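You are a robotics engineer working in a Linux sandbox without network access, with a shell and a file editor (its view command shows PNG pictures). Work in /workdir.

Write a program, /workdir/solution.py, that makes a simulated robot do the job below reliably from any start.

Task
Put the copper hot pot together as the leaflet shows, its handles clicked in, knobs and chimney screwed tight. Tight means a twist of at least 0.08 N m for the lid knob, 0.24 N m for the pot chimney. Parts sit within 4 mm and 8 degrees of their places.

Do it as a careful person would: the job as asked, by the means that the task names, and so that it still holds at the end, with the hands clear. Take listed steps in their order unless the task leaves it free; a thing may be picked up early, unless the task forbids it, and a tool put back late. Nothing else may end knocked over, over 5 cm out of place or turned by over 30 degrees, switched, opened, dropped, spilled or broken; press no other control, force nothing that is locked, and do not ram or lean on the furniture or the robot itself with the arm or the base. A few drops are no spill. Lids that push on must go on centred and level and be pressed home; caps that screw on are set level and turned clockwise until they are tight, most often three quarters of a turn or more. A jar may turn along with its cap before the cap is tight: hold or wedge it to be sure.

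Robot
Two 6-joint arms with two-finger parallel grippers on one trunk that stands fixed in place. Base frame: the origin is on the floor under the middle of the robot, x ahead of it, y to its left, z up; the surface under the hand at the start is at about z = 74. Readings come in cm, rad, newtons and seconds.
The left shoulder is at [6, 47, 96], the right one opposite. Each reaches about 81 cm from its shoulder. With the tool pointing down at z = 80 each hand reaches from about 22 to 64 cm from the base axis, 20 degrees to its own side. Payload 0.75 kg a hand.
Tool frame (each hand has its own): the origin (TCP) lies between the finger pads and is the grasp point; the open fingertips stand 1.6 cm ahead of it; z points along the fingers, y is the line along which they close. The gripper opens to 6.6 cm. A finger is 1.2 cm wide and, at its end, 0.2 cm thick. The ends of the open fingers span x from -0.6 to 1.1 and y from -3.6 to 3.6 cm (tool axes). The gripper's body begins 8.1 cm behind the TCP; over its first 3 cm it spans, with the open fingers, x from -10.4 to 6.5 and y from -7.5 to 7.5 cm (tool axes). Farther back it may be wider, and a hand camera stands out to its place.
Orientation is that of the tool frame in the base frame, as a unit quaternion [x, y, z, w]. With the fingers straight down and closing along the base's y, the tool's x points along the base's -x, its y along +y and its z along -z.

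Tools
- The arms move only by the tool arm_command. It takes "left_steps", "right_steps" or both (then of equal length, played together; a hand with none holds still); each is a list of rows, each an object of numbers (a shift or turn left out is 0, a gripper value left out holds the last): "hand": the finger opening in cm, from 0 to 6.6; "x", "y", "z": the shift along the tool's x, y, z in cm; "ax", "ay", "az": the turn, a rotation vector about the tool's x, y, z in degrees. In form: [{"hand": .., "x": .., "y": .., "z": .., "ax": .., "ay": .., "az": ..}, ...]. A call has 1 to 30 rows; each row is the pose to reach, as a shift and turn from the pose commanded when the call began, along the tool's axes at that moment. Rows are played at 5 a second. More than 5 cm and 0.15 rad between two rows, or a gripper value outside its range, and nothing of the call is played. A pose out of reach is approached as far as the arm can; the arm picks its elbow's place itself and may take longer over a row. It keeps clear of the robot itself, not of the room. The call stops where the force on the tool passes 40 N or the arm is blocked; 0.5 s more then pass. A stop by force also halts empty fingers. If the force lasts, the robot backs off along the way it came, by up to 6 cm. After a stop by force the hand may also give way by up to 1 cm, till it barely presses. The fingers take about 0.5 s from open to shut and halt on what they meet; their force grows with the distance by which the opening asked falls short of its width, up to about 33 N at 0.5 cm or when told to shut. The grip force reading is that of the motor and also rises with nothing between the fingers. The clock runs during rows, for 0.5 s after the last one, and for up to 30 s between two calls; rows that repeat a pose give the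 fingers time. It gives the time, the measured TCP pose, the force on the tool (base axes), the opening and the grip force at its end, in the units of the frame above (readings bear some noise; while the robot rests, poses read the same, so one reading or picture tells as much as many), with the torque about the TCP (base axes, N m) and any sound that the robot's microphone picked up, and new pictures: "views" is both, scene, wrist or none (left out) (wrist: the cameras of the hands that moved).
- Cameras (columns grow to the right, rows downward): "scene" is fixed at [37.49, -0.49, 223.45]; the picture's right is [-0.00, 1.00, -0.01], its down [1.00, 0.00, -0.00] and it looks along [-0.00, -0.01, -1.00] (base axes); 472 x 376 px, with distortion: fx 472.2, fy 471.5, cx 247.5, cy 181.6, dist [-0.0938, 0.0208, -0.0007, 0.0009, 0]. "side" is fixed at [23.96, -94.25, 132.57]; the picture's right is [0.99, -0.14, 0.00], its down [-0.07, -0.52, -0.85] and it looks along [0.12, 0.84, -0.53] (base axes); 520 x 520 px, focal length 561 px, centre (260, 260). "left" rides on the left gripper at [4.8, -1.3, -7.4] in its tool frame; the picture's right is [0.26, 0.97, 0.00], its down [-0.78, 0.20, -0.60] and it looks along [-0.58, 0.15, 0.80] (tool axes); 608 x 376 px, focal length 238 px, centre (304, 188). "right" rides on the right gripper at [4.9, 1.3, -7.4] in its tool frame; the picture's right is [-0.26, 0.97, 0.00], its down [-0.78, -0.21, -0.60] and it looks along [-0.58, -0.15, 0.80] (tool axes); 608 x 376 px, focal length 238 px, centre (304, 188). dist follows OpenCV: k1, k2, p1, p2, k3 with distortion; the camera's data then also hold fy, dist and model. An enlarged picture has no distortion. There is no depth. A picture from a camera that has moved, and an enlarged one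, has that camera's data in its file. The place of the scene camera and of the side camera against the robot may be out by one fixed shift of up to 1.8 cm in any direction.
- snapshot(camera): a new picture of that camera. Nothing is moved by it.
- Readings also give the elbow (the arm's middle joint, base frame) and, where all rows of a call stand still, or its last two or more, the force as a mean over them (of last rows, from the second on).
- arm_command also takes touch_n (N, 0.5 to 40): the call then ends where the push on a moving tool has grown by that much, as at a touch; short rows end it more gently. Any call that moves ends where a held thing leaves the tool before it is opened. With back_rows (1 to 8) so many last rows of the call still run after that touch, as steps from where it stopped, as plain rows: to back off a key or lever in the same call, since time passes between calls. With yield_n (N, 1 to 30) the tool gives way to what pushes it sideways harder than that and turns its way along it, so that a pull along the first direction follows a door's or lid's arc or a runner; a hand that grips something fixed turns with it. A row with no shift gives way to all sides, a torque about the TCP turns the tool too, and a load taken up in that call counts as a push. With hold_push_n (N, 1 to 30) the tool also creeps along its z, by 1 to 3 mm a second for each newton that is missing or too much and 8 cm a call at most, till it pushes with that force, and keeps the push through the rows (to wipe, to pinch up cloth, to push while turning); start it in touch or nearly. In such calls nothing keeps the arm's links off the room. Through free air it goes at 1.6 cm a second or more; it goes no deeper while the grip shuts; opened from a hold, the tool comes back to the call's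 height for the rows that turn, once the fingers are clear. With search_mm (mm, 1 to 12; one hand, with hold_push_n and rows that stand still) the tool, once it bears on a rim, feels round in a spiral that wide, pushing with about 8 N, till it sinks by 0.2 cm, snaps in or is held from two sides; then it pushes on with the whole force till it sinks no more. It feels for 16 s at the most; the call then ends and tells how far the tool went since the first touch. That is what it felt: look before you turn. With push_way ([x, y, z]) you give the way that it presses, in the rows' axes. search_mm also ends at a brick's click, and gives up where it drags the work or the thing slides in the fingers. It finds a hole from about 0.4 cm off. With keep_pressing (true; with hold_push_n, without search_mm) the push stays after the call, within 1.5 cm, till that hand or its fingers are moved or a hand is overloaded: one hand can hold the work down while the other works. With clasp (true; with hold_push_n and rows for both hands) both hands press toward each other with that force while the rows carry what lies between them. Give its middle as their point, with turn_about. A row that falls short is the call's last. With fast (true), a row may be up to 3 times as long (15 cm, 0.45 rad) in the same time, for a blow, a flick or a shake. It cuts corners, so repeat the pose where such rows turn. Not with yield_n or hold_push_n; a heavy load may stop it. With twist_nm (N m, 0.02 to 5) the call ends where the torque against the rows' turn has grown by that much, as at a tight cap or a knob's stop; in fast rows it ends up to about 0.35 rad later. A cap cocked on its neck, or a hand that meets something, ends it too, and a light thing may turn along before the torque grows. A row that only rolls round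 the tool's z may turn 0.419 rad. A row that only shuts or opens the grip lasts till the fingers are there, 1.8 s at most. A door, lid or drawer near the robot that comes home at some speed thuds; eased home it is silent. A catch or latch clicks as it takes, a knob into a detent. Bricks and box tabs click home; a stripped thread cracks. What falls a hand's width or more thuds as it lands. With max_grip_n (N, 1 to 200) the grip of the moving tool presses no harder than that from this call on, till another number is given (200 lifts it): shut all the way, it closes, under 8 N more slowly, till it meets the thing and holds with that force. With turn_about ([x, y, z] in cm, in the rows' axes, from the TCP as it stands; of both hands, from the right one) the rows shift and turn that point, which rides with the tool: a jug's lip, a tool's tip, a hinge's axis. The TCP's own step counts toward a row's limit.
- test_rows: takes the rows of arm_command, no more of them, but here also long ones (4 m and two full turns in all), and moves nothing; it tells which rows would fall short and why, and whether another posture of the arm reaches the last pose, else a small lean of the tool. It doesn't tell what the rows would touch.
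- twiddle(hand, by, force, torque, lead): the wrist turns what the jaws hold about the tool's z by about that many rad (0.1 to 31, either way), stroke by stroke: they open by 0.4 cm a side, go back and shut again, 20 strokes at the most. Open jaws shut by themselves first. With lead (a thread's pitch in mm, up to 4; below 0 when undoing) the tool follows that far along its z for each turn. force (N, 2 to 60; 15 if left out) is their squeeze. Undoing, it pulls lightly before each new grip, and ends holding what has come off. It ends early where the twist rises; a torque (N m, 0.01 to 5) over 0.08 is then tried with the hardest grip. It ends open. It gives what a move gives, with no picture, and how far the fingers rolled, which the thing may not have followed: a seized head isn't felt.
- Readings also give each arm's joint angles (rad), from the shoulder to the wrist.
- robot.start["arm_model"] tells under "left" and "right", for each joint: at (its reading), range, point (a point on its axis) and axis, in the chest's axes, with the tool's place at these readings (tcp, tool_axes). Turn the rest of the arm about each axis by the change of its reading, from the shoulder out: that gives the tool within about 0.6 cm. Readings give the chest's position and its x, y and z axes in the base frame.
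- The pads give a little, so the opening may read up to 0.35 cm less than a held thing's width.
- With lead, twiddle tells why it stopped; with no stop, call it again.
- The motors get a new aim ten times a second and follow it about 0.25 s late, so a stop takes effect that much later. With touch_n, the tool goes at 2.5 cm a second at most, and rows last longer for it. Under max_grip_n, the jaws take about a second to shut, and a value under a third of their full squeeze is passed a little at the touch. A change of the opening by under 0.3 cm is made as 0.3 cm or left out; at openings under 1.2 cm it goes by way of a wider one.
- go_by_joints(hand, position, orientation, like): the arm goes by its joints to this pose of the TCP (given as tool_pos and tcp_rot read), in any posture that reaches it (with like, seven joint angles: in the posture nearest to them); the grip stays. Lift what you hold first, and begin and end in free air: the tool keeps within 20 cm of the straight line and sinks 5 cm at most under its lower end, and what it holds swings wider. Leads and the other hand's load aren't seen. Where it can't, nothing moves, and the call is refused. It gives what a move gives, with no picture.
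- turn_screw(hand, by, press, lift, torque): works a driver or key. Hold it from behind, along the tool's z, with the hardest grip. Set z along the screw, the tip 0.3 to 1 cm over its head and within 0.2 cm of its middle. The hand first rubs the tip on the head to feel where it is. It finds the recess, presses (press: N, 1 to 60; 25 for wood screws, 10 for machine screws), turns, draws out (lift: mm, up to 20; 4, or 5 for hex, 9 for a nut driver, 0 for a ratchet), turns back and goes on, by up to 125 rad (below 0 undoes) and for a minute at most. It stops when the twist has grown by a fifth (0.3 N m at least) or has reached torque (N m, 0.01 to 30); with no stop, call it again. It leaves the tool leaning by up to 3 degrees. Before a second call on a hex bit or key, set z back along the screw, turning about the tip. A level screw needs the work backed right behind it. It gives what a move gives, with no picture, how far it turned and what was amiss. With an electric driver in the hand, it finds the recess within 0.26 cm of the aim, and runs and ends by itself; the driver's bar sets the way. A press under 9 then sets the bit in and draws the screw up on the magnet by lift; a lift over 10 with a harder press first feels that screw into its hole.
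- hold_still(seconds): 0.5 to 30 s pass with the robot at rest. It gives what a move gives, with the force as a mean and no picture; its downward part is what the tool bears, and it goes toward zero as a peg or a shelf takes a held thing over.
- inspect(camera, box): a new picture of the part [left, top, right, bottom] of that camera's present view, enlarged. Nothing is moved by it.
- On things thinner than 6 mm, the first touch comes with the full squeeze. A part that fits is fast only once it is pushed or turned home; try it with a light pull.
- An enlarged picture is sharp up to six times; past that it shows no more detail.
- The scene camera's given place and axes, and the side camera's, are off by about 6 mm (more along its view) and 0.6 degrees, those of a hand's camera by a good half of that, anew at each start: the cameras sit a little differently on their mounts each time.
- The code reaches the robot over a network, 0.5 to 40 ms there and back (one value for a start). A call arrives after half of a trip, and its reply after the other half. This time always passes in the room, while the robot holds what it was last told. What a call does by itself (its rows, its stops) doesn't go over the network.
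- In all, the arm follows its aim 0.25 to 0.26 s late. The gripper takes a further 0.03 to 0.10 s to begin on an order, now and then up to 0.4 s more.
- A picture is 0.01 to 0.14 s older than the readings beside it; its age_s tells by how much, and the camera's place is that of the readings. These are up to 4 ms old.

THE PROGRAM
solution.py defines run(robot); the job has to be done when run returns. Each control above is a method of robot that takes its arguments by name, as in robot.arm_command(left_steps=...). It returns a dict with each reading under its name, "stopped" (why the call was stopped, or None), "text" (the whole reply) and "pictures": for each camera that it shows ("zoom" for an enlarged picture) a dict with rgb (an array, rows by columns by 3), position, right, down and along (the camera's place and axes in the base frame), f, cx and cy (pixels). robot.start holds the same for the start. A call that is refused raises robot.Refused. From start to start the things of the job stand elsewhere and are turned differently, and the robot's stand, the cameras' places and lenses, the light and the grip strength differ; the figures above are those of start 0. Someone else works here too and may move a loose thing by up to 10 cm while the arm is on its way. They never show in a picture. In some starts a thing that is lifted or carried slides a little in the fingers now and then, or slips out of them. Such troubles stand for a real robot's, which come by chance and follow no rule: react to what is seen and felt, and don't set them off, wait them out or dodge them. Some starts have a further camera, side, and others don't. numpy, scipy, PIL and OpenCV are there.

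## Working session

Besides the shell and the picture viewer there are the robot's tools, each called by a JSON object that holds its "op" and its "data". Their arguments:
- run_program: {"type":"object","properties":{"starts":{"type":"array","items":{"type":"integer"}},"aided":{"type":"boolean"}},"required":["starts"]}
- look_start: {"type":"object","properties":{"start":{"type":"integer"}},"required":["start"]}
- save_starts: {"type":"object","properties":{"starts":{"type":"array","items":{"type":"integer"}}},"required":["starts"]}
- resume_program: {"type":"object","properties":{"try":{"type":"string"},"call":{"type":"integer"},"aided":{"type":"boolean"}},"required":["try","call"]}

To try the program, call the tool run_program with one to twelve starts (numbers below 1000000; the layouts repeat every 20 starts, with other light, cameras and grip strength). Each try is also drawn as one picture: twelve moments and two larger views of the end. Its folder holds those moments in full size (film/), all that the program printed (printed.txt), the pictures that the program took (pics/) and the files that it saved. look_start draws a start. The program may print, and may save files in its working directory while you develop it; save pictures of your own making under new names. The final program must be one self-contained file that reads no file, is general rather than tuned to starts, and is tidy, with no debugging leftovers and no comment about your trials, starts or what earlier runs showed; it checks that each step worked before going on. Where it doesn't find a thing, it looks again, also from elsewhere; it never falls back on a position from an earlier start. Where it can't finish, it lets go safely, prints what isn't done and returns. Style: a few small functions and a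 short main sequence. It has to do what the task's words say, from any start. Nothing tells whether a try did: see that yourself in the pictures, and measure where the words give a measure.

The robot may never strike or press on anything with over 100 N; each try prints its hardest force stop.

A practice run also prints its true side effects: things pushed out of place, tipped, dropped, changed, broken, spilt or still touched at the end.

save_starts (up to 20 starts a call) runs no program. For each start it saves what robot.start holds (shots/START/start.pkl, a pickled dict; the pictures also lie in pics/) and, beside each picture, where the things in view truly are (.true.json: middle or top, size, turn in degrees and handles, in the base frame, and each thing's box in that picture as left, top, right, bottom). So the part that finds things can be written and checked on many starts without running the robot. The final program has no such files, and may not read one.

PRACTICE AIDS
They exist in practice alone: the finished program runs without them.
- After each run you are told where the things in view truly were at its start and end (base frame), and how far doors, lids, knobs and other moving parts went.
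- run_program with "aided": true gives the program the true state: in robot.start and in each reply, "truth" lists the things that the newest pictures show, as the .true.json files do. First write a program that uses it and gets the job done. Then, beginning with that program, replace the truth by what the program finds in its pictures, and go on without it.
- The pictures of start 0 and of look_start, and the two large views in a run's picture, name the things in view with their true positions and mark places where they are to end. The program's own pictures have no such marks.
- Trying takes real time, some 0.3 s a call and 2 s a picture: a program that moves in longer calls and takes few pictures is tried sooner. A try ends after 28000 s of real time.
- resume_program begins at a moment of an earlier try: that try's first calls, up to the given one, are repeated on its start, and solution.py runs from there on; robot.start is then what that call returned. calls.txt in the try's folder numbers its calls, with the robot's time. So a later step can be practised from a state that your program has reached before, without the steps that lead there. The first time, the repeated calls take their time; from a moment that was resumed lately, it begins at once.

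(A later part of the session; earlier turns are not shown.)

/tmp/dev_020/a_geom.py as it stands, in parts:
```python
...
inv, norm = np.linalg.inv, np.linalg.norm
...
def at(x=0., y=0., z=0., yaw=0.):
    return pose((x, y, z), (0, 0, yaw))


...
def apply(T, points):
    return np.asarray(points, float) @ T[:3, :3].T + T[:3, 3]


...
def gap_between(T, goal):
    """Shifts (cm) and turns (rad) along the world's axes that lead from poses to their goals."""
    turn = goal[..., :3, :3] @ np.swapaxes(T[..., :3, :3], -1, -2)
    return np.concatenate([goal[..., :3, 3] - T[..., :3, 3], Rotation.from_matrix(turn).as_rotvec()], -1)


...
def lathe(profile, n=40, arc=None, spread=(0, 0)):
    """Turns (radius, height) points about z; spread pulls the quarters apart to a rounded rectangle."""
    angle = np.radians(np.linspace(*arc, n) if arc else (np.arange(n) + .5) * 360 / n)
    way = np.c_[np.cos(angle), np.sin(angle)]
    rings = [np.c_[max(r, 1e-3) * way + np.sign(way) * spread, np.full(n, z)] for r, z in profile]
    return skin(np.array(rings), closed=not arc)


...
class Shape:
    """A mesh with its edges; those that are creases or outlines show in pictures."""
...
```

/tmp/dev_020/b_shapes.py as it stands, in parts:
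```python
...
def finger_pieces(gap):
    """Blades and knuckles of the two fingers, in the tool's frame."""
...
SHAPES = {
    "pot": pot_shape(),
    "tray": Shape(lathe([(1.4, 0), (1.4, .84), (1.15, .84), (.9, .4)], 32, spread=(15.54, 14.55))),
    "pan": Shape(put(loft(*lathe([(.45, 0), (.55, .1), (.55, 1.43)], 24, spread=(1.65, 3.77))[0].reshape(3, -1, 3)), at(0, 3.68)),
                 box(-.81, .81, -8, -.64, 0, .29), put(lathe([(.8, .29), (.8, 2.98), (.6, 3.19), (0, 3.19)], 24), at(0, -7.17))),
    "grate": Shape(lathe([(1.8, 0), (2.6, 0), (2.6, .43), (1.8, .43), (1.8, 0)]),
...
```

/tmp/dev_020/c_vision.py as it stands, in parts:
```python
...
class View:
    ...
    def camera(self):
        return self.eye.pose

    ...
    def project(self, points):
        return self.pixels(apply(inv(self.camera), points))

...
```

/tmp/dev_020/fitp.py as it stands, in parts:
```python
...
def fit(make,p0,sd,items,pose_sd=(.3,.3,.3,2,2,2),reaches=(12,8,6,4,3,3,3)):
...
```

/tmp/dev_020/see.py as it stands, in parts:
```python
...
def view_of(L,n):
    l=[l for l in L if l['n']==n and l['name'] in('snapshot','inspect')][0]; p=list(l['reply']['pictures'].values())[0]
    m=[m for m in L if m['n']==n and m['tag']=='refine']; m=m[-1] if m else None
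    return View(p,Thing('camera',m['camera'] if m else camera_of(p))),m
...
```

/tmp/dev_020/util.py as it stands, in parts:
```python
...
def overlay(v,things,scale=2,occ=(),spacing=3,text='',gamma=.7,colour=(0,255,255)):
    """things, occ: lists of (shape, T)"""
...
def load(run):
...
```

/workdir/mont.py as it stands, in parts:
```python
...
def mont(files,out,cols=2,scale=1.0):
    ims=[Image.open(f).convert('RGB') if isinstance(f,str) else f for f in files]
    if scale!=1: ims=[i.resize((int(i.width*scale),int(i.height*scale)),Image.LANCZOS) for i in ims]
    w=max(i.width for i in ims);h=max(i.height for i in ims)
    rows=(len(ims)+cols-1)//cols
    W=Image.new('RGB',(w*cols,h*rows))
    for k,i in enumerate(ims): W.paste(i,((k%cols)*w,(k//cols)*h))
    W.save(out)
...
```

```bash
cd /workdir/dev; cat f_survey.py h_moves.py hooks.py
```

```text
# ---------------------------------------------------------------- finding things with the scene camera

KIT = {"lid": 2, "pan": 1, "chimney": 1, "cap": 1, "pipe": 1, "charcoal": 1, "grate": 1, "knob": 2, "divider": 4, "handle": 2}
# The turn after which a thing looks the same from above, and the turn between two tries; the others are round.
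TURNS = {"tray": (180, 3), "lid": (360, 10), "pan": (360, 8), "grate": (60, 20), "charcoal": (60, 15),
         "divider": (180, 10), "handle": (180, 15)}


def flat(xy, yaw=0.):
    """A spread for something that stands on the table."""
    return [xy, xy, .03, .1, .1, yaw]


def tints(view):
    return np.moveaxis(np.log(cv2.GaussianBlur(view.rgb.astype(np.float32), (0, 0), .8) + 6), 2, 0)


def cue(view, kind):
    """Where the top of a thin part may show (0 to 1): a handle's is golden, a divider's is a bright line."""
    red, _, blue = tints(view)
    if kind == "handle":
        return np.clip((red - blue - np.median(red - blue) - .15) / .4, 0, 1)
    return np.clip((cv2.morphologyEx(blue, cv2.MORPH_TOPHAT, np.ones((7, 7))) - .15) / .6, 0, 1) * (kind == "divider")


def on_level(view, pixels, z):
    rays = np.c_[(pixels - view.centre) / view.f, np.ones(len(pixels))] @ view.camera[:3, :3].T
    return view.camera[:3, 3] + rays * (z - view.camera[2, 3]) / rays[:, 2:]


def silhouette(view, shape, T):
    mask = np.zeros(view.rgb.shape[:2], np.uint8)
    for face in np.round(view.pixels(view.solid(shape, T)) * 4).astype(np.int32):
        cv2.fillConvexPoly(mask, face, 1, shift=2)
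    return mask


def erase(view, things):
    """Takes the edges that these things explain out of a picture."""
    for thing in things:
        mask = cv2.dilate(silhouette(view, thing.shape, thing.pose), np.ones((5, 5))) > 0
        view.dx[mask] = view.dy[mask] = 0
    view.fields = {}


def candidates(view, kind, T, half, count=1, step=.4, shape=None):
    """The poses within a rectangle about T where a shape fits the picture best, with their scores."""
    shape, (period, turn), hint = shape or SHAPES[kind], TURNS.get(kind, (1e-3, 1e-3)), cue(view, kind)
    top = np.c_[np.linspace(-1, 1, 9) * (2.6 if kind == "divider" else 1.4), np.zeros(9), np.full(9, shape.points[:, 2].max() - .1)]
    wide = round(.8 * step * view.f / norm(view.camera[:3, 3] - T[:3, 3]) + .5)

    def score(poses, T, blur, most):
        uv = view.project(top @ poses[:, :3, :3].transpose(0, 2, 1) + poses[:, None, :3, 3]).astype(np.float32)
        lit = cv2.remap(cv2.dilate(hint, np.ones((blur, blur))), uv, None, cv2.INTER_LINEAR).mean(1)
        return view.agreement(view.outline(shape, T, [view.solid(shape, T)], 2.), poses, blur, most) + .7 * lit

    places, yaws = apply(T, lattice(span(half[0], step), span(half[1], step), [0])), np.arange(0, period, turn)
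    tries, found = [pose(places, (0, 0, yaw)) for yaw in yaws], []
    scores = np.array([score(poses, at(*T[:3, 3], yaw), wide, 50 if len(places) > 200 else 400) for poses, yaw in zip(tries, yaws)])
    for _ in range(count):
        k, place = np.unravel_index(scores.argmax(), scores.shape)
        scores[:, norm(places - places[place], axis=1) < 2] = -1
        best = tries[k][place]
        for share in (1, .3):
            near = lattice(*[span(1.5 * step, .5 * step)] * 2, [0], [0], [0], span(turn, turn / 3)) * share
            near = best @ pose(near[:, :3], near[:, 3:])
            fine = score(near, best, 1, 300)
            best = near[fine.argmax()]
        found.append((fine.max(), best))
    return found


def find_trays(world, view):
    red, green, blue = tints(view)
    green = np.minimum(green - red, 1.5 * (green - blue) + .15)
    mask = cv2.morphologyEx((green > .55 * np.percentile(green, 96)).astype(np.uint8), cv2.MORPH_OPEN, np.ones((2, 2)))
    mask = cv2.morphologyEx(mask, cv2.MORPH_CLOSE, np.ones((5, 5)))
    for outline in cv2.findContours(mask, cv2.RETR_EXTERNAL, cv2.CHAIN_APPROX_NONE)[0]:
        centre, sides, _ = cv2.minAreaRect(on_level(view, outline[:, 0], TRAY)[:, :2].astype(np.float32))
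        if 28 < min(sides) and max(sides) < 38 and centre[0] > 25:
            world.add(Thing("tray", candidates(view, "tray", at(*centre, TABLE), (1.5, 1.5))[0][1]), flat(5, 5))


def find_front(world, view):
    """Where the table's front edge runs: the first long straight edge before the trays."""
    trays = np.array([tray.pose[:2, 3] for tray in world.all("tray")])
    marks = np.array([[(0, y, 0), (0, y + .05, 0)] for y in np.linspace(trays[:, 1].min(), trays[:, 1].max(), 120)])
    tries = lattice(trays[:, 0].min() - np.arange(16, 26, .15), [0], [TABLE], [0], [0], span(3, .3))
    score = view.agreement(marks, pose(tries[:, :3], tries[:, 3:]))
    return tries[np.argmax(score > .9 * score.max()), 0]


def survey(world):
    """Finds the trays, the pot and the parts."""
    whole = world.overhead_view()
    find_trays(world, whole)
    trays = world.all("tray")
    views = [world.overhead_view(tray.pose, (18, 17)) for tray in trays]
    rough = candidates(whole, "pot", at(45, np.mean([tray.pose[1, 3] for tray in trays]), TABLE), (20, 20), 1, .6)[0][1]
    close = world.overhead_view(rough, (13, 13))
    world.pot = world.add(Thing("pot", candidates(close, "pot", rough, (2.4, 2.4))[0][1]), flat(5, 5))
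    world.scan_yaw(close, world.pot, 90)
    for view in [close] + views:
        world.refine(view, [world.pot] + trays, reaches=(4, 2))
    world.front = find_front(world, whole)
    plain = [copy.deepcopy(view, {id(view.eye): view.eye}) for view in views]
    for view in plain:
        erase(view, [world.pot])
    for kind, count in KIT.items():
        found = [(*one, tray) for view, tray in zip(plain, trays)
                 for one in candidates(view, kind, tray.pose @ at(z=TRAY - TABLE), (15.5, 14.5), count + 2)]
        for score, T, tray in sorted(found, key=lambda one: -one[0]):
            if score > .3 and len(world.all(kind)) < count and all(norm(T[:2, 3] - t.pose[:2, 3]) > 2.5 for t in world.all(kind)):
                world.add(Thing(kind, inv(tray.pose) @ T, tray), flat(4, 5))
        for view in plain:
            erase(view, world.all(kind))
    for view in views:
        world.refine(view, world.things, reaches=(2, 2))


def find_again(world, thing):
    """Finds a thing that may have been moved, in an enlarged picture from above."""
    half, T = 13 + thing.shape.radius, upright(thing.pose, TABLE if thing is world.pot else TRAY)
    view = world.overhead_view(T, (half, half))
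    plain = copy.deepcopy(view, {id(view.eye): view.eye})
    erase(plain, [t for t in world.things if t not in world.family(thing) and t.carrier not in world.arms])
    whole = Shape(*[put((t.shape.points, t.shape.faces), inv(thing.pose) @ t.pose) for t in world.family(thing)])
    score, found = candidates(plain, thing.kind, T, (12, 12), shape=whole)[0]
    mark('again', kind=thing.kind, score=score, by=(inv(T) @ found)[:2, 3], yaw=yaw_of(inv(T) @ found))
    if score < .25:
        raise Mishap(f"the {thing.kind} is not to be found")
    period = TURNS.get(thing.kind, (1e-3,))[0]
    trays = [tray for tray in world.all("tray") if (abs(apply(inv(tray.pose), found[:3, 3])[:2]) < (17, 16)).all()]
    found = at(*found[:2, 3], TRAY if trays else TABLE, yaw_of(T) + wrap(yaw_of(found) - yaw_of(T), period))
    thing.confirmed = norm(found[:2, 3] - T[:2, 3]) < .8
    world.hand_over(thing, trays[0] if trays else None, found, flat(1, 4))
    if thing is world.pot:
        world.scan_yaw(view, thing, 60)
    world.refine(view, world.things, reaches=(2, 2))
    world.blur(thing, flat(.15, 1))


# ---------------------------------------------------------------- taking, carrying and letting go

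# Spreads of a thing as it is gripped, after it has slid a little or a lot in the fingers, and when it sits askew.
IN_GRIP, SLID = (.08, .03, .08, .5, .7, .5), [(.3, .02, .4, .5, 4, 1), (.5, .02, .8, 1, 15, 5)]
ASKEW = [(.2, .2, .5, 3, 3, 3), (.6, .6, 2, 10, 10, 10)]


def look(world, arm, *sought, about=None):
    """Fits all things to a new picture of a hand's camera, in which the sought ones have to show."""
    view = world.hand_view(arm, about)
    for thing in sought:
        held = thing.carrier is arm
        spreads = SLID if held else ASKEW if thing in world.family(world.pot)[1:] else [flat(.5, 3)]
        if world.spot(view, thing, spreads, arm.pose @ PAD if held else thing.pose) < (.1 if held or thing.confirmed else .25):
            raise Mishap(f"the {thing.kind} is not where it should be")
    world.refine(view, world.things, [(thing, world.family(thing), 1000) for thing in sought])
    return view


def focus(thing):
    """Where a close look at a part goes; a lid needs the whole picture."""
    return None if thing.kind == "lid" else apply(thing.pose, thing.shape.middle)


def travel(world, arm, goal, speed=16.):
    """Goes up, over everything and down to a pose."""
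    path = way_over(world, arm, goal)
    top, end = arm.true_chain(path[[0, -1]])[0]
    if top[2, 3] > arm.pose[2, 3] + .5:
        arm.follow(arm.line(arm.q, path[0], 4), 8., rest=1)
    if not arm.in_step:
        arm.swing_to(arm.aim)
    arm.follow(path[1:], speed, rest=1)
    if norm(arm.pose[:2, 3] - end[:2, 3]) > 2.5:
        raise Mishap(f"the {arm.side} hand met something on its way")
    if norm(arm.pose[:3, 3] - goal[:3, 3]) > .5:
        arm.move(goal, speed=7.)


def park(world, arm):
    """Takes a hand back over the robot's stand, out of the way and out of the scene camera's sight."""
    side = np.sign(arm.shoulder[1])
    goal = hand_pose((11, 27 * side, 105), -90 * side)
    if norm(arm.pose[:2, 3] - goal[:2, 3]) > 5:
        travel(world, arm, goal, 24.)


def held_by(world, arm):
    return next((thing for thing in world.things if thing.carrier is arm), None)


def holds(arm, thing):
    return -.45 < arm.gap - PARTS[thing.kind].width < .3 and arm.gap > .08


def take(world, arm, thing, hold):
    """Grips a thing."""
    near = lambda: thing.pose @ hold @ at(z=-2.4)
    travel(world, arm, thing.pose @ hold @ BACK)
    look(world, arm, thing)
    arm.reach(near(), within=.2, tries=2)
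    look(world, arm, thing, about=apply(thing.pose, PARTS[thing.kind].point))
    arm.reach(near(), within=.15, tries=2, hand=opening(thing.kind))
    if arm.reach(thing.pose @ hold, speed=4., within=.12, tries=3) > .35:
        raise Mishap(f"the fingers do not get round the {thing.kind}")
    arm.grip(0, rest=5)
    arm.clicked = False
    if not holds(arm, thing):
        raise Mishap(f"the fingers closed to {arm.gap:.2f} cm on the {thing.kind}")
    if thing.carrier:
        world.blur(thing.carrier, flat(.08, .3))
    off = inv(arm.pose) @ thing.pose @ hold
    centred = pose(off[:3, 3] * (1, 0, 1), turn_of(off) * (0, 1, 0))
    world.hand_over(thing, arm, arm.pose @ centred @ inv(hold), IN_GRIP, arm.pose @ PAD)


def lift(world, arm, thing):
    """Draws a gripped part straight up, out of its holder, and sees how it lies in the fingers."""
    arm.move(at(z=3) @ arm.pose, speed=4.)
    look(world, arm, thing, about=focus(thing))


def let_go(world, arm, thing, carrier, T):
    """Opens the fingers and draws them back; the thing is then at T."""
    arm.play(arm.at_ease()[None], 1)
    arm.grip(min(6.6, PARTS[thing.kind].width + 1), rest=3)
    world.hand_over(thing, carrier, T, (.15, .15, .1, .7, .7, 1.5))
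    thing.confirmed = False
    arm.move(arm.pose @ BACK, speed=6.)
    arm.grip(6.6)


def tool_for(thing, T):
    """The tool's pose that brings a held thing to T."""
    return T @ inv(thing.local)


def put_down(world, arm, thing, goal):
    travel(world, arm, tool_for(thing, goal @ at(z=3)))
    look(world, arm, thing)
    arm.reach(tool_for(thing, goal @ at(z=.5)), within=.25, speed=5., tries=2)
    arm.move(tool_for(thing, goal @ at(z=-.2)), speed=2.)
    let_go(world, arm, thing, None, upright(thing.pose, goal[2, 3]))
    look(world, arm, thing)


# ---------------------------------------------------------------- first looks

def calibrate(world, arm):
    """Learns how a hand and its camera really stand, from its fingers and from the tray on its side."""
    tray = min(world.all("tray"), key=lambda t: abs(t.pose[1, 3] - arm.shoulder[1]))
    travel(world, arm, hand_pose((tray.pose[0, 3] - 14, tray.pose[1, 3], 96)))
    view = world.hand_view(arm)
    world.refine(view, [arm.fingers], [(arm.fingers, [arm.fingers], 600)], (6, 4, 3))
    world.refine(view, world.things, [(tray, world.things, 5000)])
    travel(world, arm, hand_pose((tray.pose[0, 3] - 4, tray.pose[1, 3], 93), 90 * np.sign(arm.shoulder[1])))
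    world.refine(world.hand_view(arm), [arm.fingers] + world.things, [(tray, world.things, 1500)])


def find_door(world):
    """From above the pot looks the same both ways round; a look under its bowl tells where the door is."""
    pot = world.pot
    tries = [(arm, turn, pot.pose @ at(yaw=turn) @ hand_pose((0, -20, 14), 90)) for arm in world.arms for turn in (0, 180)]
    arm, turn, goal = min(tries, key=lambda one: one[0].strain(one[2][None])[0])
    park(world, world.other(arm))
    travel(world, arm, goal)
    if turn:
        world.flip(pot)
    view = look(world, arm, pot)
    marks = view.outline(pot.shape, pot.pose, [view.solid(pot.shape, pot.pose)], 1.)
    rails = marks[(marks[:, 0, 2] < 1.2) & (abs(marks[:, 0, 0]) < 2.7) & (abs(marks[:, 1, 1] - marks[:, 0, 1]) > .049)]
    score = view.agreement(rails, np.array([pot.pose @ at(yaw=yaw) for yaw in span(2, .5)])).max()
    mark('door', score=score)
    if score < 0:
        world.flip(pot)


# ---------------------------------------------------------------- the pot's place

def work_place(world):
    """A place between the trays, near the table's front, that both arms reach and where the pot can turn."""
    rims = np.vstack([apply(tray.pose, tray.shape.cloud) for tray in world.all("tray")])
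    places = lattice([max(world.front + 9.5, 31.5)], span(20, .25), [TABLE])
    room = norm(places[:, None, :2] - rims[:, :2], axis=2).min(1)
    left, right = [norm(places[:, :2] - arm.shoulder[:2], axis=1) for arm in world.arms]
    return places[np.argmin(abs(left - right - 8) + 20 * np.maximum(14.1 - room, 0))]


def move_pot(world, yaw):
    """Brings the pot to the work place and turns it to a yaw, in as many grips as that takes."""
    pot, place = world.pot, work_place(world)
    for _ in range(6):
        way = place - pot.pose[:3, 3]
        if norm(way) < 1.5 and abs(wrap(yaw_of(pot.pose) - yaw)) < 7:
            return

        def steady(holds):
            """The pot tips unless it is drawn along the line on which the fingers close."""
            return holds[(abs((pot.pose @ holds)[:, :3, 1] @ way) > .85 * norm(way)) | (norm(way) < 2)]

        short = np.arange(-180, 180, 15)
        turned = (np.array([at(*place, yaw + one) for one in short]), steady(grips("pot", (0, 8, 16))),
                  4 * (short != 0) + abs(short) / 45)
        plain = at(*place, yaw_of(pot.pose))[None], steady(grips("pot")), 9 if norm(way) > 2 else 99
        arm, (_, hold, goal) = min([(arm, choose(world, arm, pot, *plan)) for arm in world.arms for plan in (turned, plain)],
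                                   key=lambda one: one[1][0])
        park(world, world.other(arm))
        take(world, arm, pot, hold)
        slide_pot(world, arm, goal)
    raise Mishap("the pot does not get to the work place")


def walk_round(arm, turn):
    """Turns the gripped pot. It takes more torque than the fingers have, unless it is pushed to and fro meanwhile."""
    centre, start, count = at(*apply(arm.pose, PAD[:3, 3])), arm.pose, int(abs(turn) / 10) + 2
    for k in range(1, count + 2):
        side, T = (-1) ** k, centre @ at(yaw=turn * min(k / count, 1)) @ inv(centre) @ start
        arm.move(T @ at(y=1.5 * side * (k <= count)), speed=5., rest=2 * (k > count), push=1.8 * side * T[:3, 1])


def slide_pot(world, arm, goal):
    """Slides the gripped pot to a place, then turns it. It is too heavy to lift, and it lags behind the fingers."""
    pot = world.pot
    for stage in range(7):
        now = upright(pot.pose, TABLE)
        way, turn = (goal - now)[:3, 3], yaw_of(inv(now) @ goal)
        crept = norm(apply(inv(PAD) @ pot.local, PARTS["pot"].point)) > .45 or tilt_of(pot.pose) > 2.5
        drawn = norm(way) > 2 or abs(turn) < 5
        end = (pose(way) if drawn else goal @ inv(now)) @ arm.pose
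        aslant = drawn and abs(arm.pose[:3, 1] @ way) < .7 * norm(way)
        if stage and (crept or aslant or norm(way) < 1.2 and abs(turn) < 5) or arm.strain(end[None])[0] > 25:
            break
        if drawn:
            arm.move(end, speed=5., push=1.8 * way / norm(way))
        else:
            rolled = np.degrees(arm.q[5] - arm.postures(end[None])[0][0, 5]) * arm.clockwise
            walk_round(arm, np.clip(rolled + wrap(turn - rolled), -95, 95))
        world.hand_over(pot, arm, upright(pot.pose, TABLE), (.3, .1, .2, .7, 2, 2), arm.pose @ PAD)
        view = world.hand_view(arm)
        world.scan_yaw(view, pot, 15 if drawn else 45)
        world.refine(view, world.family(pot), [(pot, world.family(pot), 2500)])
    let_go(world, arm, pot, None, upright(pot.pose, TABLE))
    look(world, arm, pot)


# ================================================================ DEV HOOKS
import pickle as _pk, time as _tm, traceback as _tb, sys as _sys, io as _io
np.set_printoptions(precision=2, suppress=True, linewidth=170)
cv2.setNumThreads(1)
LOG = []
NCALL = [0]
def mark(tag, **k):
    LOG.append(dict(name='mark', tag=tag, n=NCALL[0], **k))
class Spy:
    def __init__(s, robot):
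        s._r = robot; s.start = robot.start; s.Refused = robot.Refused; s.last = r = robot.start; s.key = r['t'], [r['left_tool_pos'], r['right_tool_pos']]
        LOG.append(dict(name='start', tag='', reply=_pack(robot.start), n=0))
    def __getattr__(s, name):
        def f(**k):
            who = []; fr = _sys._getframe(1)
            while fr and fr.f_code.co_name != 'run':
                who.append(fr.f_code.co_name); fr = fr.f_back
            r = getattr(s._r, name)(**k); NCALL[0] += 1; s.last = r
            if 't' in r and 'left_tool_pos' in r: s.key = r['t'], [r['left_tool_pos'], r['right_tool_pos']]
            LOG.append(dict(name=name, tag='', args=k, reply=_pack(r), n=NCALL[0], wall=_tm.time(), cpu=_tm.process_time(), who=who[::-1]))
            return r
        return f
def _pack(r):
    r = dict(r)
    if r.get('pictures'):
        r['pictures'] = {c: {**p, 'rgb': None} for c, p in r['pictures'].items()}
    return r
class _P(_pk.Pickler):
    def persistent_id(s, o):
        if isinstance(o, Spy): return 'robot'
        if isinstance(o, type) and o.__name__ in ('World', 'Arm', 'Thing', 'Shape'): return 'class ' + o.__name__
        if isinstance(o, Shape):
            for k, v in SHAPES.items():
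                if v is o: return 'shape ' + k
            return 'none'
def _dumps(world):
    b = _io.BytesIO(); _P(b).dump(world); return b.getvalue()
def _loads(data, robot):
    class U(_pk.Unpickler):
        def persistent_load(s, k):
            return robot if k == 'robot' else None if k == 'none' else globals()[k[6:]] if k[:5] == 'class' else SHAPES[k[6:]]
    return U(_io.BytesIO(data)).load()
def checkpoint(world, name):
    world.robot.hold_still(seconds=.5); mark('checkpoint', label=name)
    open(f'world_{name}.pkl', 'wb').write(_pk.dumps((_dumps(world), None, NCALL[0], *world.robot.key)))
def resumed(robot):
    import glob
    if robot.start['t'] < 1: return None
    for path in sorted(glob.glob('/workdir/runs/*/world_*.pkl'))[::-1]:
        key = _pk.load(open(path, 'rb'))[3:]
        if key and abs(key[0] - robot.start['t']) < .6 and np.allclose(key[1], [robot.start['left_tool_pos'], robot.start['right_tool_pos']], atol=.1):
            return restore(robot, path)
    raise RuntimeError('no checkpoint')
def restore(robot, path):
    data, scene, n = _pk.load(open(path, 'rb'))[:3]; world = _loads(data, robot); NCALL[0] = n
    for a in world.arms: a.clockwise = np.sign(a.axes[5] @ a.home[:3, 2])
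    return world
_refine = World.refine
def _logged_refine(world, view, things, sought=(), reaches=(6, 3, 3)):
    before = [t.pose for t in world.things]; arms = [a.pose for a in world.arms]
    out = _refine(world, view, things, sought, reaches)
    mark('refine', camera=view.camera, side=getattr(view.eye.carrier, 'side', 'scene'), before=before, arms0=arms, arms=[a.pose for a in world.arms], gaps=[a.gap for a in world.arms],
         things=[(t.kind, t.pose, getattr(t.carrier, 'side', getattr(t.carrier, 'kind', None)), out.get(t)) for t in world.things], sought=[s[0].kind for s in sought],
         fingers=[v for t, v in out.items() if t.kind == 'fingers'])
    return out
World.refine = _logged_refine
_follow = Arm.follow
def _logged_follow(arm, path, speed, *a, **k):
    goal = arm.true_chain(path[-1])[0][0]; start = arm.pose
    try:
        return _follow(arm, path, speed, *a, **k)
    finally:
        mark('follow', side=arm.side, start=start, goal=goal, got=arm.pose, q=arm.q, want=path[-1])
Arm.follow = _logged_follow
_run = run
def run(robot):
    try:
        _run(Spy(robot))
    except BaseException:
        print(_tb.format_exc()[-700:])
    finally:
        _pk.dump(LOG, open('log.pkl', 'wb'))
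```

```bash
cd /workdir/dev; cat fitp.py see.py brief.py tlog.py sub.py b.sh build.py; cat util.py | head -60; ls ../runs | tail -20
```

```text
"""Fit of shape parameters to pictures. items: list of (View, T guess, occluder solids list[(shape,T)], pose group id)"""
import sys
sys.path.insert(0,'/workdir/dev')
from util import *
def fit(make,p0,sd,items,pose_sd=(.3,.3,.3,2,2,2),reaches=(12,8,6,4,3,3,3)):
    names=list(p0); p=np.array([p0[k] for k in names],float); P0=p.copy(); sd=np.array([sd.get(k,sd['*']) for k in names])
    Ts=[it[1].copy() for it in items]; groups=sorted({it[3] for it in items}); tot=np.zeros(len(p)+6*len(groups))
    mk=lambda p:make(**dict(zip(names,p)))
    for reach in reaches:
        sh=mk(p); D=np.array([(mk(p+1e-3*e).points-sh.points)/1e-3 for e in np.eye(len(p))]); Js,O,S=[],[],[]
        for (v,_,occ,g),T in zip(items,Ts):
            m=v.outline(sh,T,[v.solid(sh,T)]+[v.solid(*o) for o in occ],5.)
            E=sh.points[sh.edges]; a=E[:,0]; d=E[:,1]-a
            t=np.clip(((m[:,0,None]-a)*d).sum(2)/((d*d).sum(1)+1e-12),0,1); k=norm(a+t[...,None]*d-m[:,0,None],axis=2).argmin(1); t=t[np.arange(len(k)),k]
            dm=D[:,sh.edges[k,0]]*(1-t)[:,None]+D[:,sh.edges[k,1]]*t[:,None]
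            J,o,s=v.evidence(m,T,reach); F=np.zeros((len(m),len(tot))); F[:,:len(p)]=(dm*J[:,:3]).sum(2).T; i=len(p)+6*groups.index(g); F[:,i:i+6]=J
            Js.append(F);O.append(o);S.append(s)
        known=np.diag(1/np.r_[sd,np.tile(pose_sd,len(groups))]**2)
        x,info=settle(np.vstack(Js),np.vstack(O),np.vstack(S),known,-tot,np.geomspace(reach/2,max(.7,reach/6),8)); tot+=x; p=p+x[:len(p)]
        for j,it in enumerate(items):
            i=len(p)+6*groups.index(it[3]); Ts[j]=Ts[j]@pose(x[i:i+3],x[i+3:i+6])
    err=np.sqrt(np.diag(inv(info)))
    print(' '.join(f'{k}={v:.2f}({e*100:.0f})' for k,v,e in zip(names,p,err)))
    sh=mk(p)
    print('agree',np.array([v.agreement(v.outline(sh,T,[v.solid(sh,T)]+[v.solid(*o) for o in occ],5.),T[None])[0] for (v,_,occ,g),T in zip(items,Ts)]))
    return sh,Ts
"""python3 dev/see.py RUN cols scale call... : pictures with the fitted outlines (-call: plain)"""
import sys
sys.path.insert(0,'/workdir/dev')
from util import *
def view_of(L,n):
    l=[l for l in L if l['n']==n and l['name'] in('snapshot','inspect')][0]; p=list(l['reply']['pictures'].values())[0]
    m=[m for m in L if m['n']==n and m['tag']=='refine']; m=m[-1] if m else None
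    return View(p,Thing('camera',m['camera'] if m else camera_of(p))),m
if __name__=='__main__':
    ims=[]; run=None
    for a in sys.argv[3:]:
        if '_' in a: run=a; L=load(run); continue
        crop=None
        if ':' in a: a,crop=a.split(':'); crop=list(map(int,crop.split(',')))
        n=int(a); v,m=view_of(L,abs(n)); sc=float(sys.argv[2]); th=[]
        if m and n>0:
            th=[(SHAPES[k],T) for k,T,c,ag in m['things']]
            if m['side']!='scene': k=int(m['side']=='right'); th.append((Shape(*finger_pieces(m['gaps'][k])),m['arms'][k]))
        im=overlay(v,th,sc,spacing=5,text=f'{run} {n}')
        ims.append(im.crop([int(c*sc) for c in crop]) if crop else im)
    mont(ims,'/workdir/pics/m.png',int(sys.argv[1]),1)
"""python3 dev/brief.py RUN... : the marks of a run, in short"""
import sys
sys.path.insert(0,'/workdir/dev')
from util import *
def f(a,n=2): return ' '.join(f'%.{n}f'%x for x in np.atleast_1d(a))
for run in sys.argv[1:]:
    L=pickle.load(open(f'/workdir/runs/{run}/log.pkl','rb')); out=[run]; t=0
    for l in L[1:]:
        g=l['tag']
        if l['name']!='mark':
            r=l['reply']; t=r.get('t',t)
            for x in r['text'].splitlines():
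                if 'heard' in x: out.append(f"{x[7:30]}@{l['n']}")
            if l['name']=='arm_command' and l['who'][-4:-2]==['take','grip'] and 'move_pot' in l['who']: out.append('POT')
        elif g=='checkpoint': out.append(f"\n k{l['label']}@{l['n']} t{t:.0f}")
        elif g=='peck': out.append('peck%s(%.2f)'%('+' if l['down'] else '-',l['height']))
        elif g=='placed': out.append(f"{l['kind']} {f(10*l['off'],1)} /{norm(l['turn'][:2]):.0f}d")
        elif g=='tight': out.append('T(%s)'%f(l['felt']))
        elif g=='MISHAP': out.append(f"!!{l['n']} {l['what'][:70]}!!")
        elif g=='spot' and 'far' in l: out.append(f"moved@{l['n']} {l['kind']} {f(l['motion'],1)}")
        elif g=='again': out.append(f"again {l['kind']} {l['score']:.2f} by {f(l['by'],1)}")
        elif g=='yaw' and abs(l['by'])>4 and l['n']>10: out.append(f"yaw{l['by']:.0f}")
        elif g=='slid' and -l['off'][1]>9.3: out.append('blocked')
        elif g=='press' and l['clicked']: out.append(f"{l['force']}N")
    print(' '.join(out))
"""python3 dev/tlog.py RUN a b name : truth of the nearest thing of that name per call, with the tool"""
import sys
sys.path.insert(0,'/workdir/dev')
from util import *
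run,a,b=sys.argv[1],int(sys.argv[2]),int(sys.argv[3]); L=pickle.load(open(f'/workdir/runs/{run}/log.pkl','rb')); prev=None
for l in L:
    if l['name']=='arm_command' and a<=l['n']<=b:
        r=l['reply']; s='left' if 'left_steps' in l['args'] else 'right'; p=np.array(r[s+'_tool_pos']); o=''
        for name in sys.argv[4:]:
            ts=[t for t in r.get('truth') or [] if name in t['name']]
            if ts: t=min(ts,key=lambda t:norm(np.array(t['centre'])-p)); o+=' | %s %.1f %.1f z%.1f y%.0f t%d'%(name[:4],*t['centre'][:2],t['foot_top_z'][0],t['yaw'],t['tilt'])
        who=[w for w in l['who'] if w not in('follow','_logged_follow','play','call','move','reach')][-1]
        if who!='line_up' or os.environ.get('ALL'): print(l['n'],who[:8],'z%.2f Fz%.0f g%.2f'%(p[2],r[s+'_ft_force'][2],r[s+'_finger_gap'])+o,'STOP' if r['stopped'] else '')
def sub(f,*pairs):
    s=open('/workdir/dev/'+f).read()
    for a,b in zip(pairs[::2],pairs[1::2]):
        assert s.count(a)==1,(f,a,s.count(a)); s=s.replace(a,b)
    open('/workdir/dev/'+f,'w').write(s)
def cut(f,a,b,new):
    s=open('/workdir/dev/'+f).read(); assert s.count(a)==1,(f,a); i=s.index(a); j=s.index(b,i+1) if b else len(s)
    open('/workdir/dev/'+f,'w').write(s[:i]+new+s[j:])
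cd /workdir; python3 dev/build.py $(cd dev; ls [a-o]_*.py | sed 's/.py$//') ${1:-z_main} hooks && python3 -c "import solution"
import sys
parts=sys.argv[1:]
open('/workdir/solution.py','w').write(''.join(open(f'/workdir/dev/{p}.py').read() for p in parts))
import os
os.environ['OMP_NUM_THREADS']='1'; os.environ['OPENBLAS_NUM_THREADS']='1'
import sys,pickle,json,glob,time
sys.path[:0]=['/workdir/dev','/workdir']
for _p in sorted(glob.glob('/workdir/dev/[a-o]_*.py')): exec(compile(open(_p).read(),_p,'exec'))
cv2.setNumThreads(1)
MARKS=[]
def mark(tag,**k): MARKS.append((tag,k))
from PIL import Image, ImageDraw
from mont import mont
np.set_printoptions(precision=2,suppress=True,linewidth=170)
def overlay(v,things,scale=2,occ=(),spacing=3,text='',gamma=.7,colour=(0,255,255)):
    """things, occ: lists of (shape, T)"""
    im=cv2.resize((255*(v.rgb/255.)**gamma).astype(np.uint8),None,fx=scale,fy=scale,interpolation=cv2.INTER_CUBIC)
    solids=[v.solid(*a) for a in list(things)+list(occ)]
    for sh,T in things:
        m=v.outline(sh,T,solids,spacing)
        for u in v.project(apply(T,m[:,0])): cv2.circle(im,tuple(np.round(((u+.5)*scale-.5)*16).astype(int)),int(5*scale),colour,-1,cv2.LINE_AA,4)
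    cv2.putText(im,str(text),(4,16),0,.5,(255,255,0),1)
    return Image.fromarray(im)
NAMES={'copper hot pot':'pot','ash pan':'pan','fire grate':'grate','charcoal stick':'charcoal','broth divider':'divider','half lid':'lid','draught pipe':'pipe','damper cap':'cap','loop handle':'handle','lid knob':'knob','pot chimney':'chimney'}
def truth_pose(t):
    n=NAMES[t['name']]; T=at(*t['centre'][:2],t['foot_top_z'][0],t['yaw'])
    if n=='lid': T=T@at(0,5.02)
    if n=='handle': T=T@at(yaw=90)
    return n,T
def truth_things(s):
    seen={}
    for f in glob.glob(f'/workdir/shots/{s%20}/pics/*.true.json'):
        for t in json.load(open(f))['things']: seen[t['name'],tuple(t['centre'])]=t
    return [truth_pose(seen[k]) for k in sorted(seen)]
class Lazy(dict):
    def __getitem__(s,k):
        if k=='rgb' and s.get('rgb') is None: return np.array(Image.open(s['file']).convert('RGB'))
        return dict.__getitem__(s,k)
def load(run):
    L=pickle.load(open(f'/workdir/runs/{run}/log.pkl','rb'))
    files=sorted(glob.glob(f'/workdir/runs/{run}/pics/*.png'),key=lambda f:int(os.path.basename(f).split('_')[0]))
    need=[(l,c) for l in L[1:] for c in (l.get('reply',{}).get('pictures') or {})]
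    later=files[len(files)-len(need):]
    for (l,c),f in zip(need,later):
        p=l['reply']['pictures'][c]=Lazy(l['reply']['pictures'][c],file=f)
        if p.get('rgb') is not None and p['rgb'].ndim<3: p['rgb']=cv2.imdecode(p['rgb'],1)
    P=L[0]['reply'].get('pictures') or {}
    for c in P: P[c]=Lazy(P[c],file=f'/workdir/runs/{run}/pics/000_{c}.png',rgb=None)
    return L
class Stub:
    def __init__(s,start): s.start=start
012_start10
012_start16
013_start1
013_start12
013_start19
013_start4
014_start1
014_start12
014_start19
014_start4
015_start12
016_start1
016_start12
016_start19
016_start4
017_start4
018_start4
019_start4
020_start4
021_start4
```

```bash
cd /workdir; cat > /tmp/f1.py <<'E'
import sys
sys.path.insert(0,'/workdir/dev')
from fitp import *
import see
def lid(r0=1.09,z0=1.4,r1=1.0,z1=1.5,rs=.28,zs=2.9,rt=.18,zt=3.0):
    return Shape(lathe([(r0,.8),(r0,z0),(r1,z1),(rs,z1),(rs,zs),(rt,zt),(0,zt)],32))
items=[];ims=[]
for run,ns in (('017_start4',(459,487)),('021_start4',(625,629))):
    L=load(run)
    for n in ns:
        v,m=see.view_of(L,n)
        lids=[T for k,T,c,a in m['things'] if k=='lid']
        T=min(lids,key=lambda T:norm(apply(T,(0,-6.46,0))-m['arms'][m['side']=='right'][:3,3]))
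        k=int(m['side']=='right')
        occ=[(Shape(*finger_pieces(m['gaps'][k])),m['arms'][k])]+[(SHAPES['knob'],TT) for kk,TT,c,a in m['things'] if kk=='knob']
        occ.append((Shape(lathe([(9.96, 0), (9.96, .2), (5.53, 1.26), (3.9, 1.63), (3.21, 1.6), (3.21, 1.4), (9.96, 0)], arc=(-177.7, -2.3))),T))
        items.append([v,T@at(0,-6.46),occ,len(items)])
p0=dict(r0=1.09,z0=1.4,r1=1.0,rs=.28,zs=2.9,rt=.18,zt=3.0)
sh,Ts=fit(lid,p0,{'*':.08},items,pose_sd=(.2,.2,.05,.5,.5,.1))
for it,T in zip(items,Ts):
    v=it[0]; u=v.project(apply(T,[(0,0,2)]))[0]
    im=overlay(v,[(sh,T)],2,occ=it[2],spacing=6); ims.append(im.crop([int(2*u[0]-200),int(2*u[1]-200),int(2*u[0]+200),int(2*u[1]+200)]))
    print(gap_between(it[1],T))
mont(ims,'/workdir/pics/m.png',4,1)
E
python3 /tmp/f1.py
```

```text
r0=1.08(1) z0=1.41(3) r1=0.99(1) rs=0.29(1) zs=2.84(4) rt=0.19(2) zt=2.95(4)
agree [0.75 0.71 0.53 0.64]
[ 0.01  0.03 -0.   -0.    0.   -0.  ]
[ 0. -0. -0.  0. -0.  0.]
[ 0.   -0.21  0.    0.    0.    0.  ]
[ 0.02 -0.22  0.    0.    0.    0.  ]
```

View /workdir/pics/m.png

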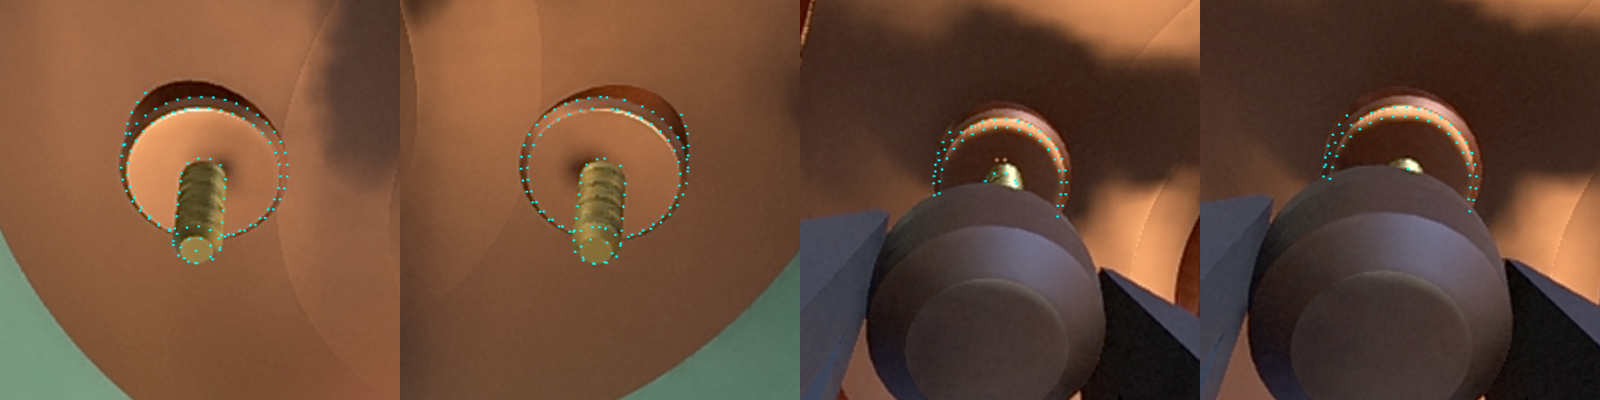

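```bash
cd /workdir; cat >> /tmp/f1.py <<'E'
ims=[]
for it,T in list(zip(items,Ts))[2:]:
    v=it[0]; u=v.project(apply(T,[(0,0,1.5)]))[0]
    for th in ([],[(sh,it[1])]):
        im=overlay(v,th,4,occ=it[2],spacing=6,gamma=.5); ims.append(im.crop([int(4*u[0]-200),int(4*u[1]-200),int(4*u[0]+200),int(4*u[1]+150)]))
    print(v.f, v.rgb.shape, apply(inv(T),v.camera[:3,3]))
mont(ims,'/workdir/pics/m.png',4,1)
E
python3 /tmp/f1.py; python3 dev/brief.py 021_start4
```

```text
r0=1.08(1) z0=1.41(3) r1=0.99(1) rs=0.29(1) zs=2.84(4) rt=0.19(2) zt=2.95(4)
agree [0.75 0.71 0.53 0.64]
[ 0.01  0.03 -0.   -0.    0.   -0.  ]
[ 0. -0. -0.  0. -0.  0.]
[ 0.   -0.21  0.    0.    0.    0.  ]
[ 0.02 -0.22  0.    0.    0.    0.  ]
393.5 (376, 608, 3) [-4.31 -1.56 14.  ]
435.7 (376, 608, 3) [-4.36 -1.65 13.36]
021_start4 
 k12@566 t828 POT peck-(1.17) peck-(1.18) peck-(1.17) peck+(0.15) T(0.01 -0.01) T(-0.01 0.04) T(-0.02 -0.05) T(-0.05 -0.03) !!723 the left arm stopped: stopped in row 4 (left hand): the held thing lef!! again pot 0.49 by -0.1 -0.3 peck+(0.28) T(0.11 0.17) knob 2.4 0.0 -0.6 /0d 
 k13@764 t1092 peck-(1.06) peck-(1.19) moved@813 chimney 0.0 0.0 -0.7 0.4 0.8 -0.2 peck-(1.40) peck-(1.61) moved@836 chimney -0.0 -0.0 -0.9 -0.4 1.1 0.1 peck-(1.10) peck-(1.24) peck-(1.54) peck-(1.37) peck-(1.38) peck-(1.50) peck-(1.49) !!942 the right arm stopped: stopped in row 4 (right hand): the held thing l!! again pot 0.42 by 0.4 0.2 again chimney 0.22 by 11.2 2.1 !!949 the chimney is not to be found!! again pot 0.41 by 0.2 -0.1 again chimney 0.22 by 11.2 2.2 !!951 the chimney is not to be found!!
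```

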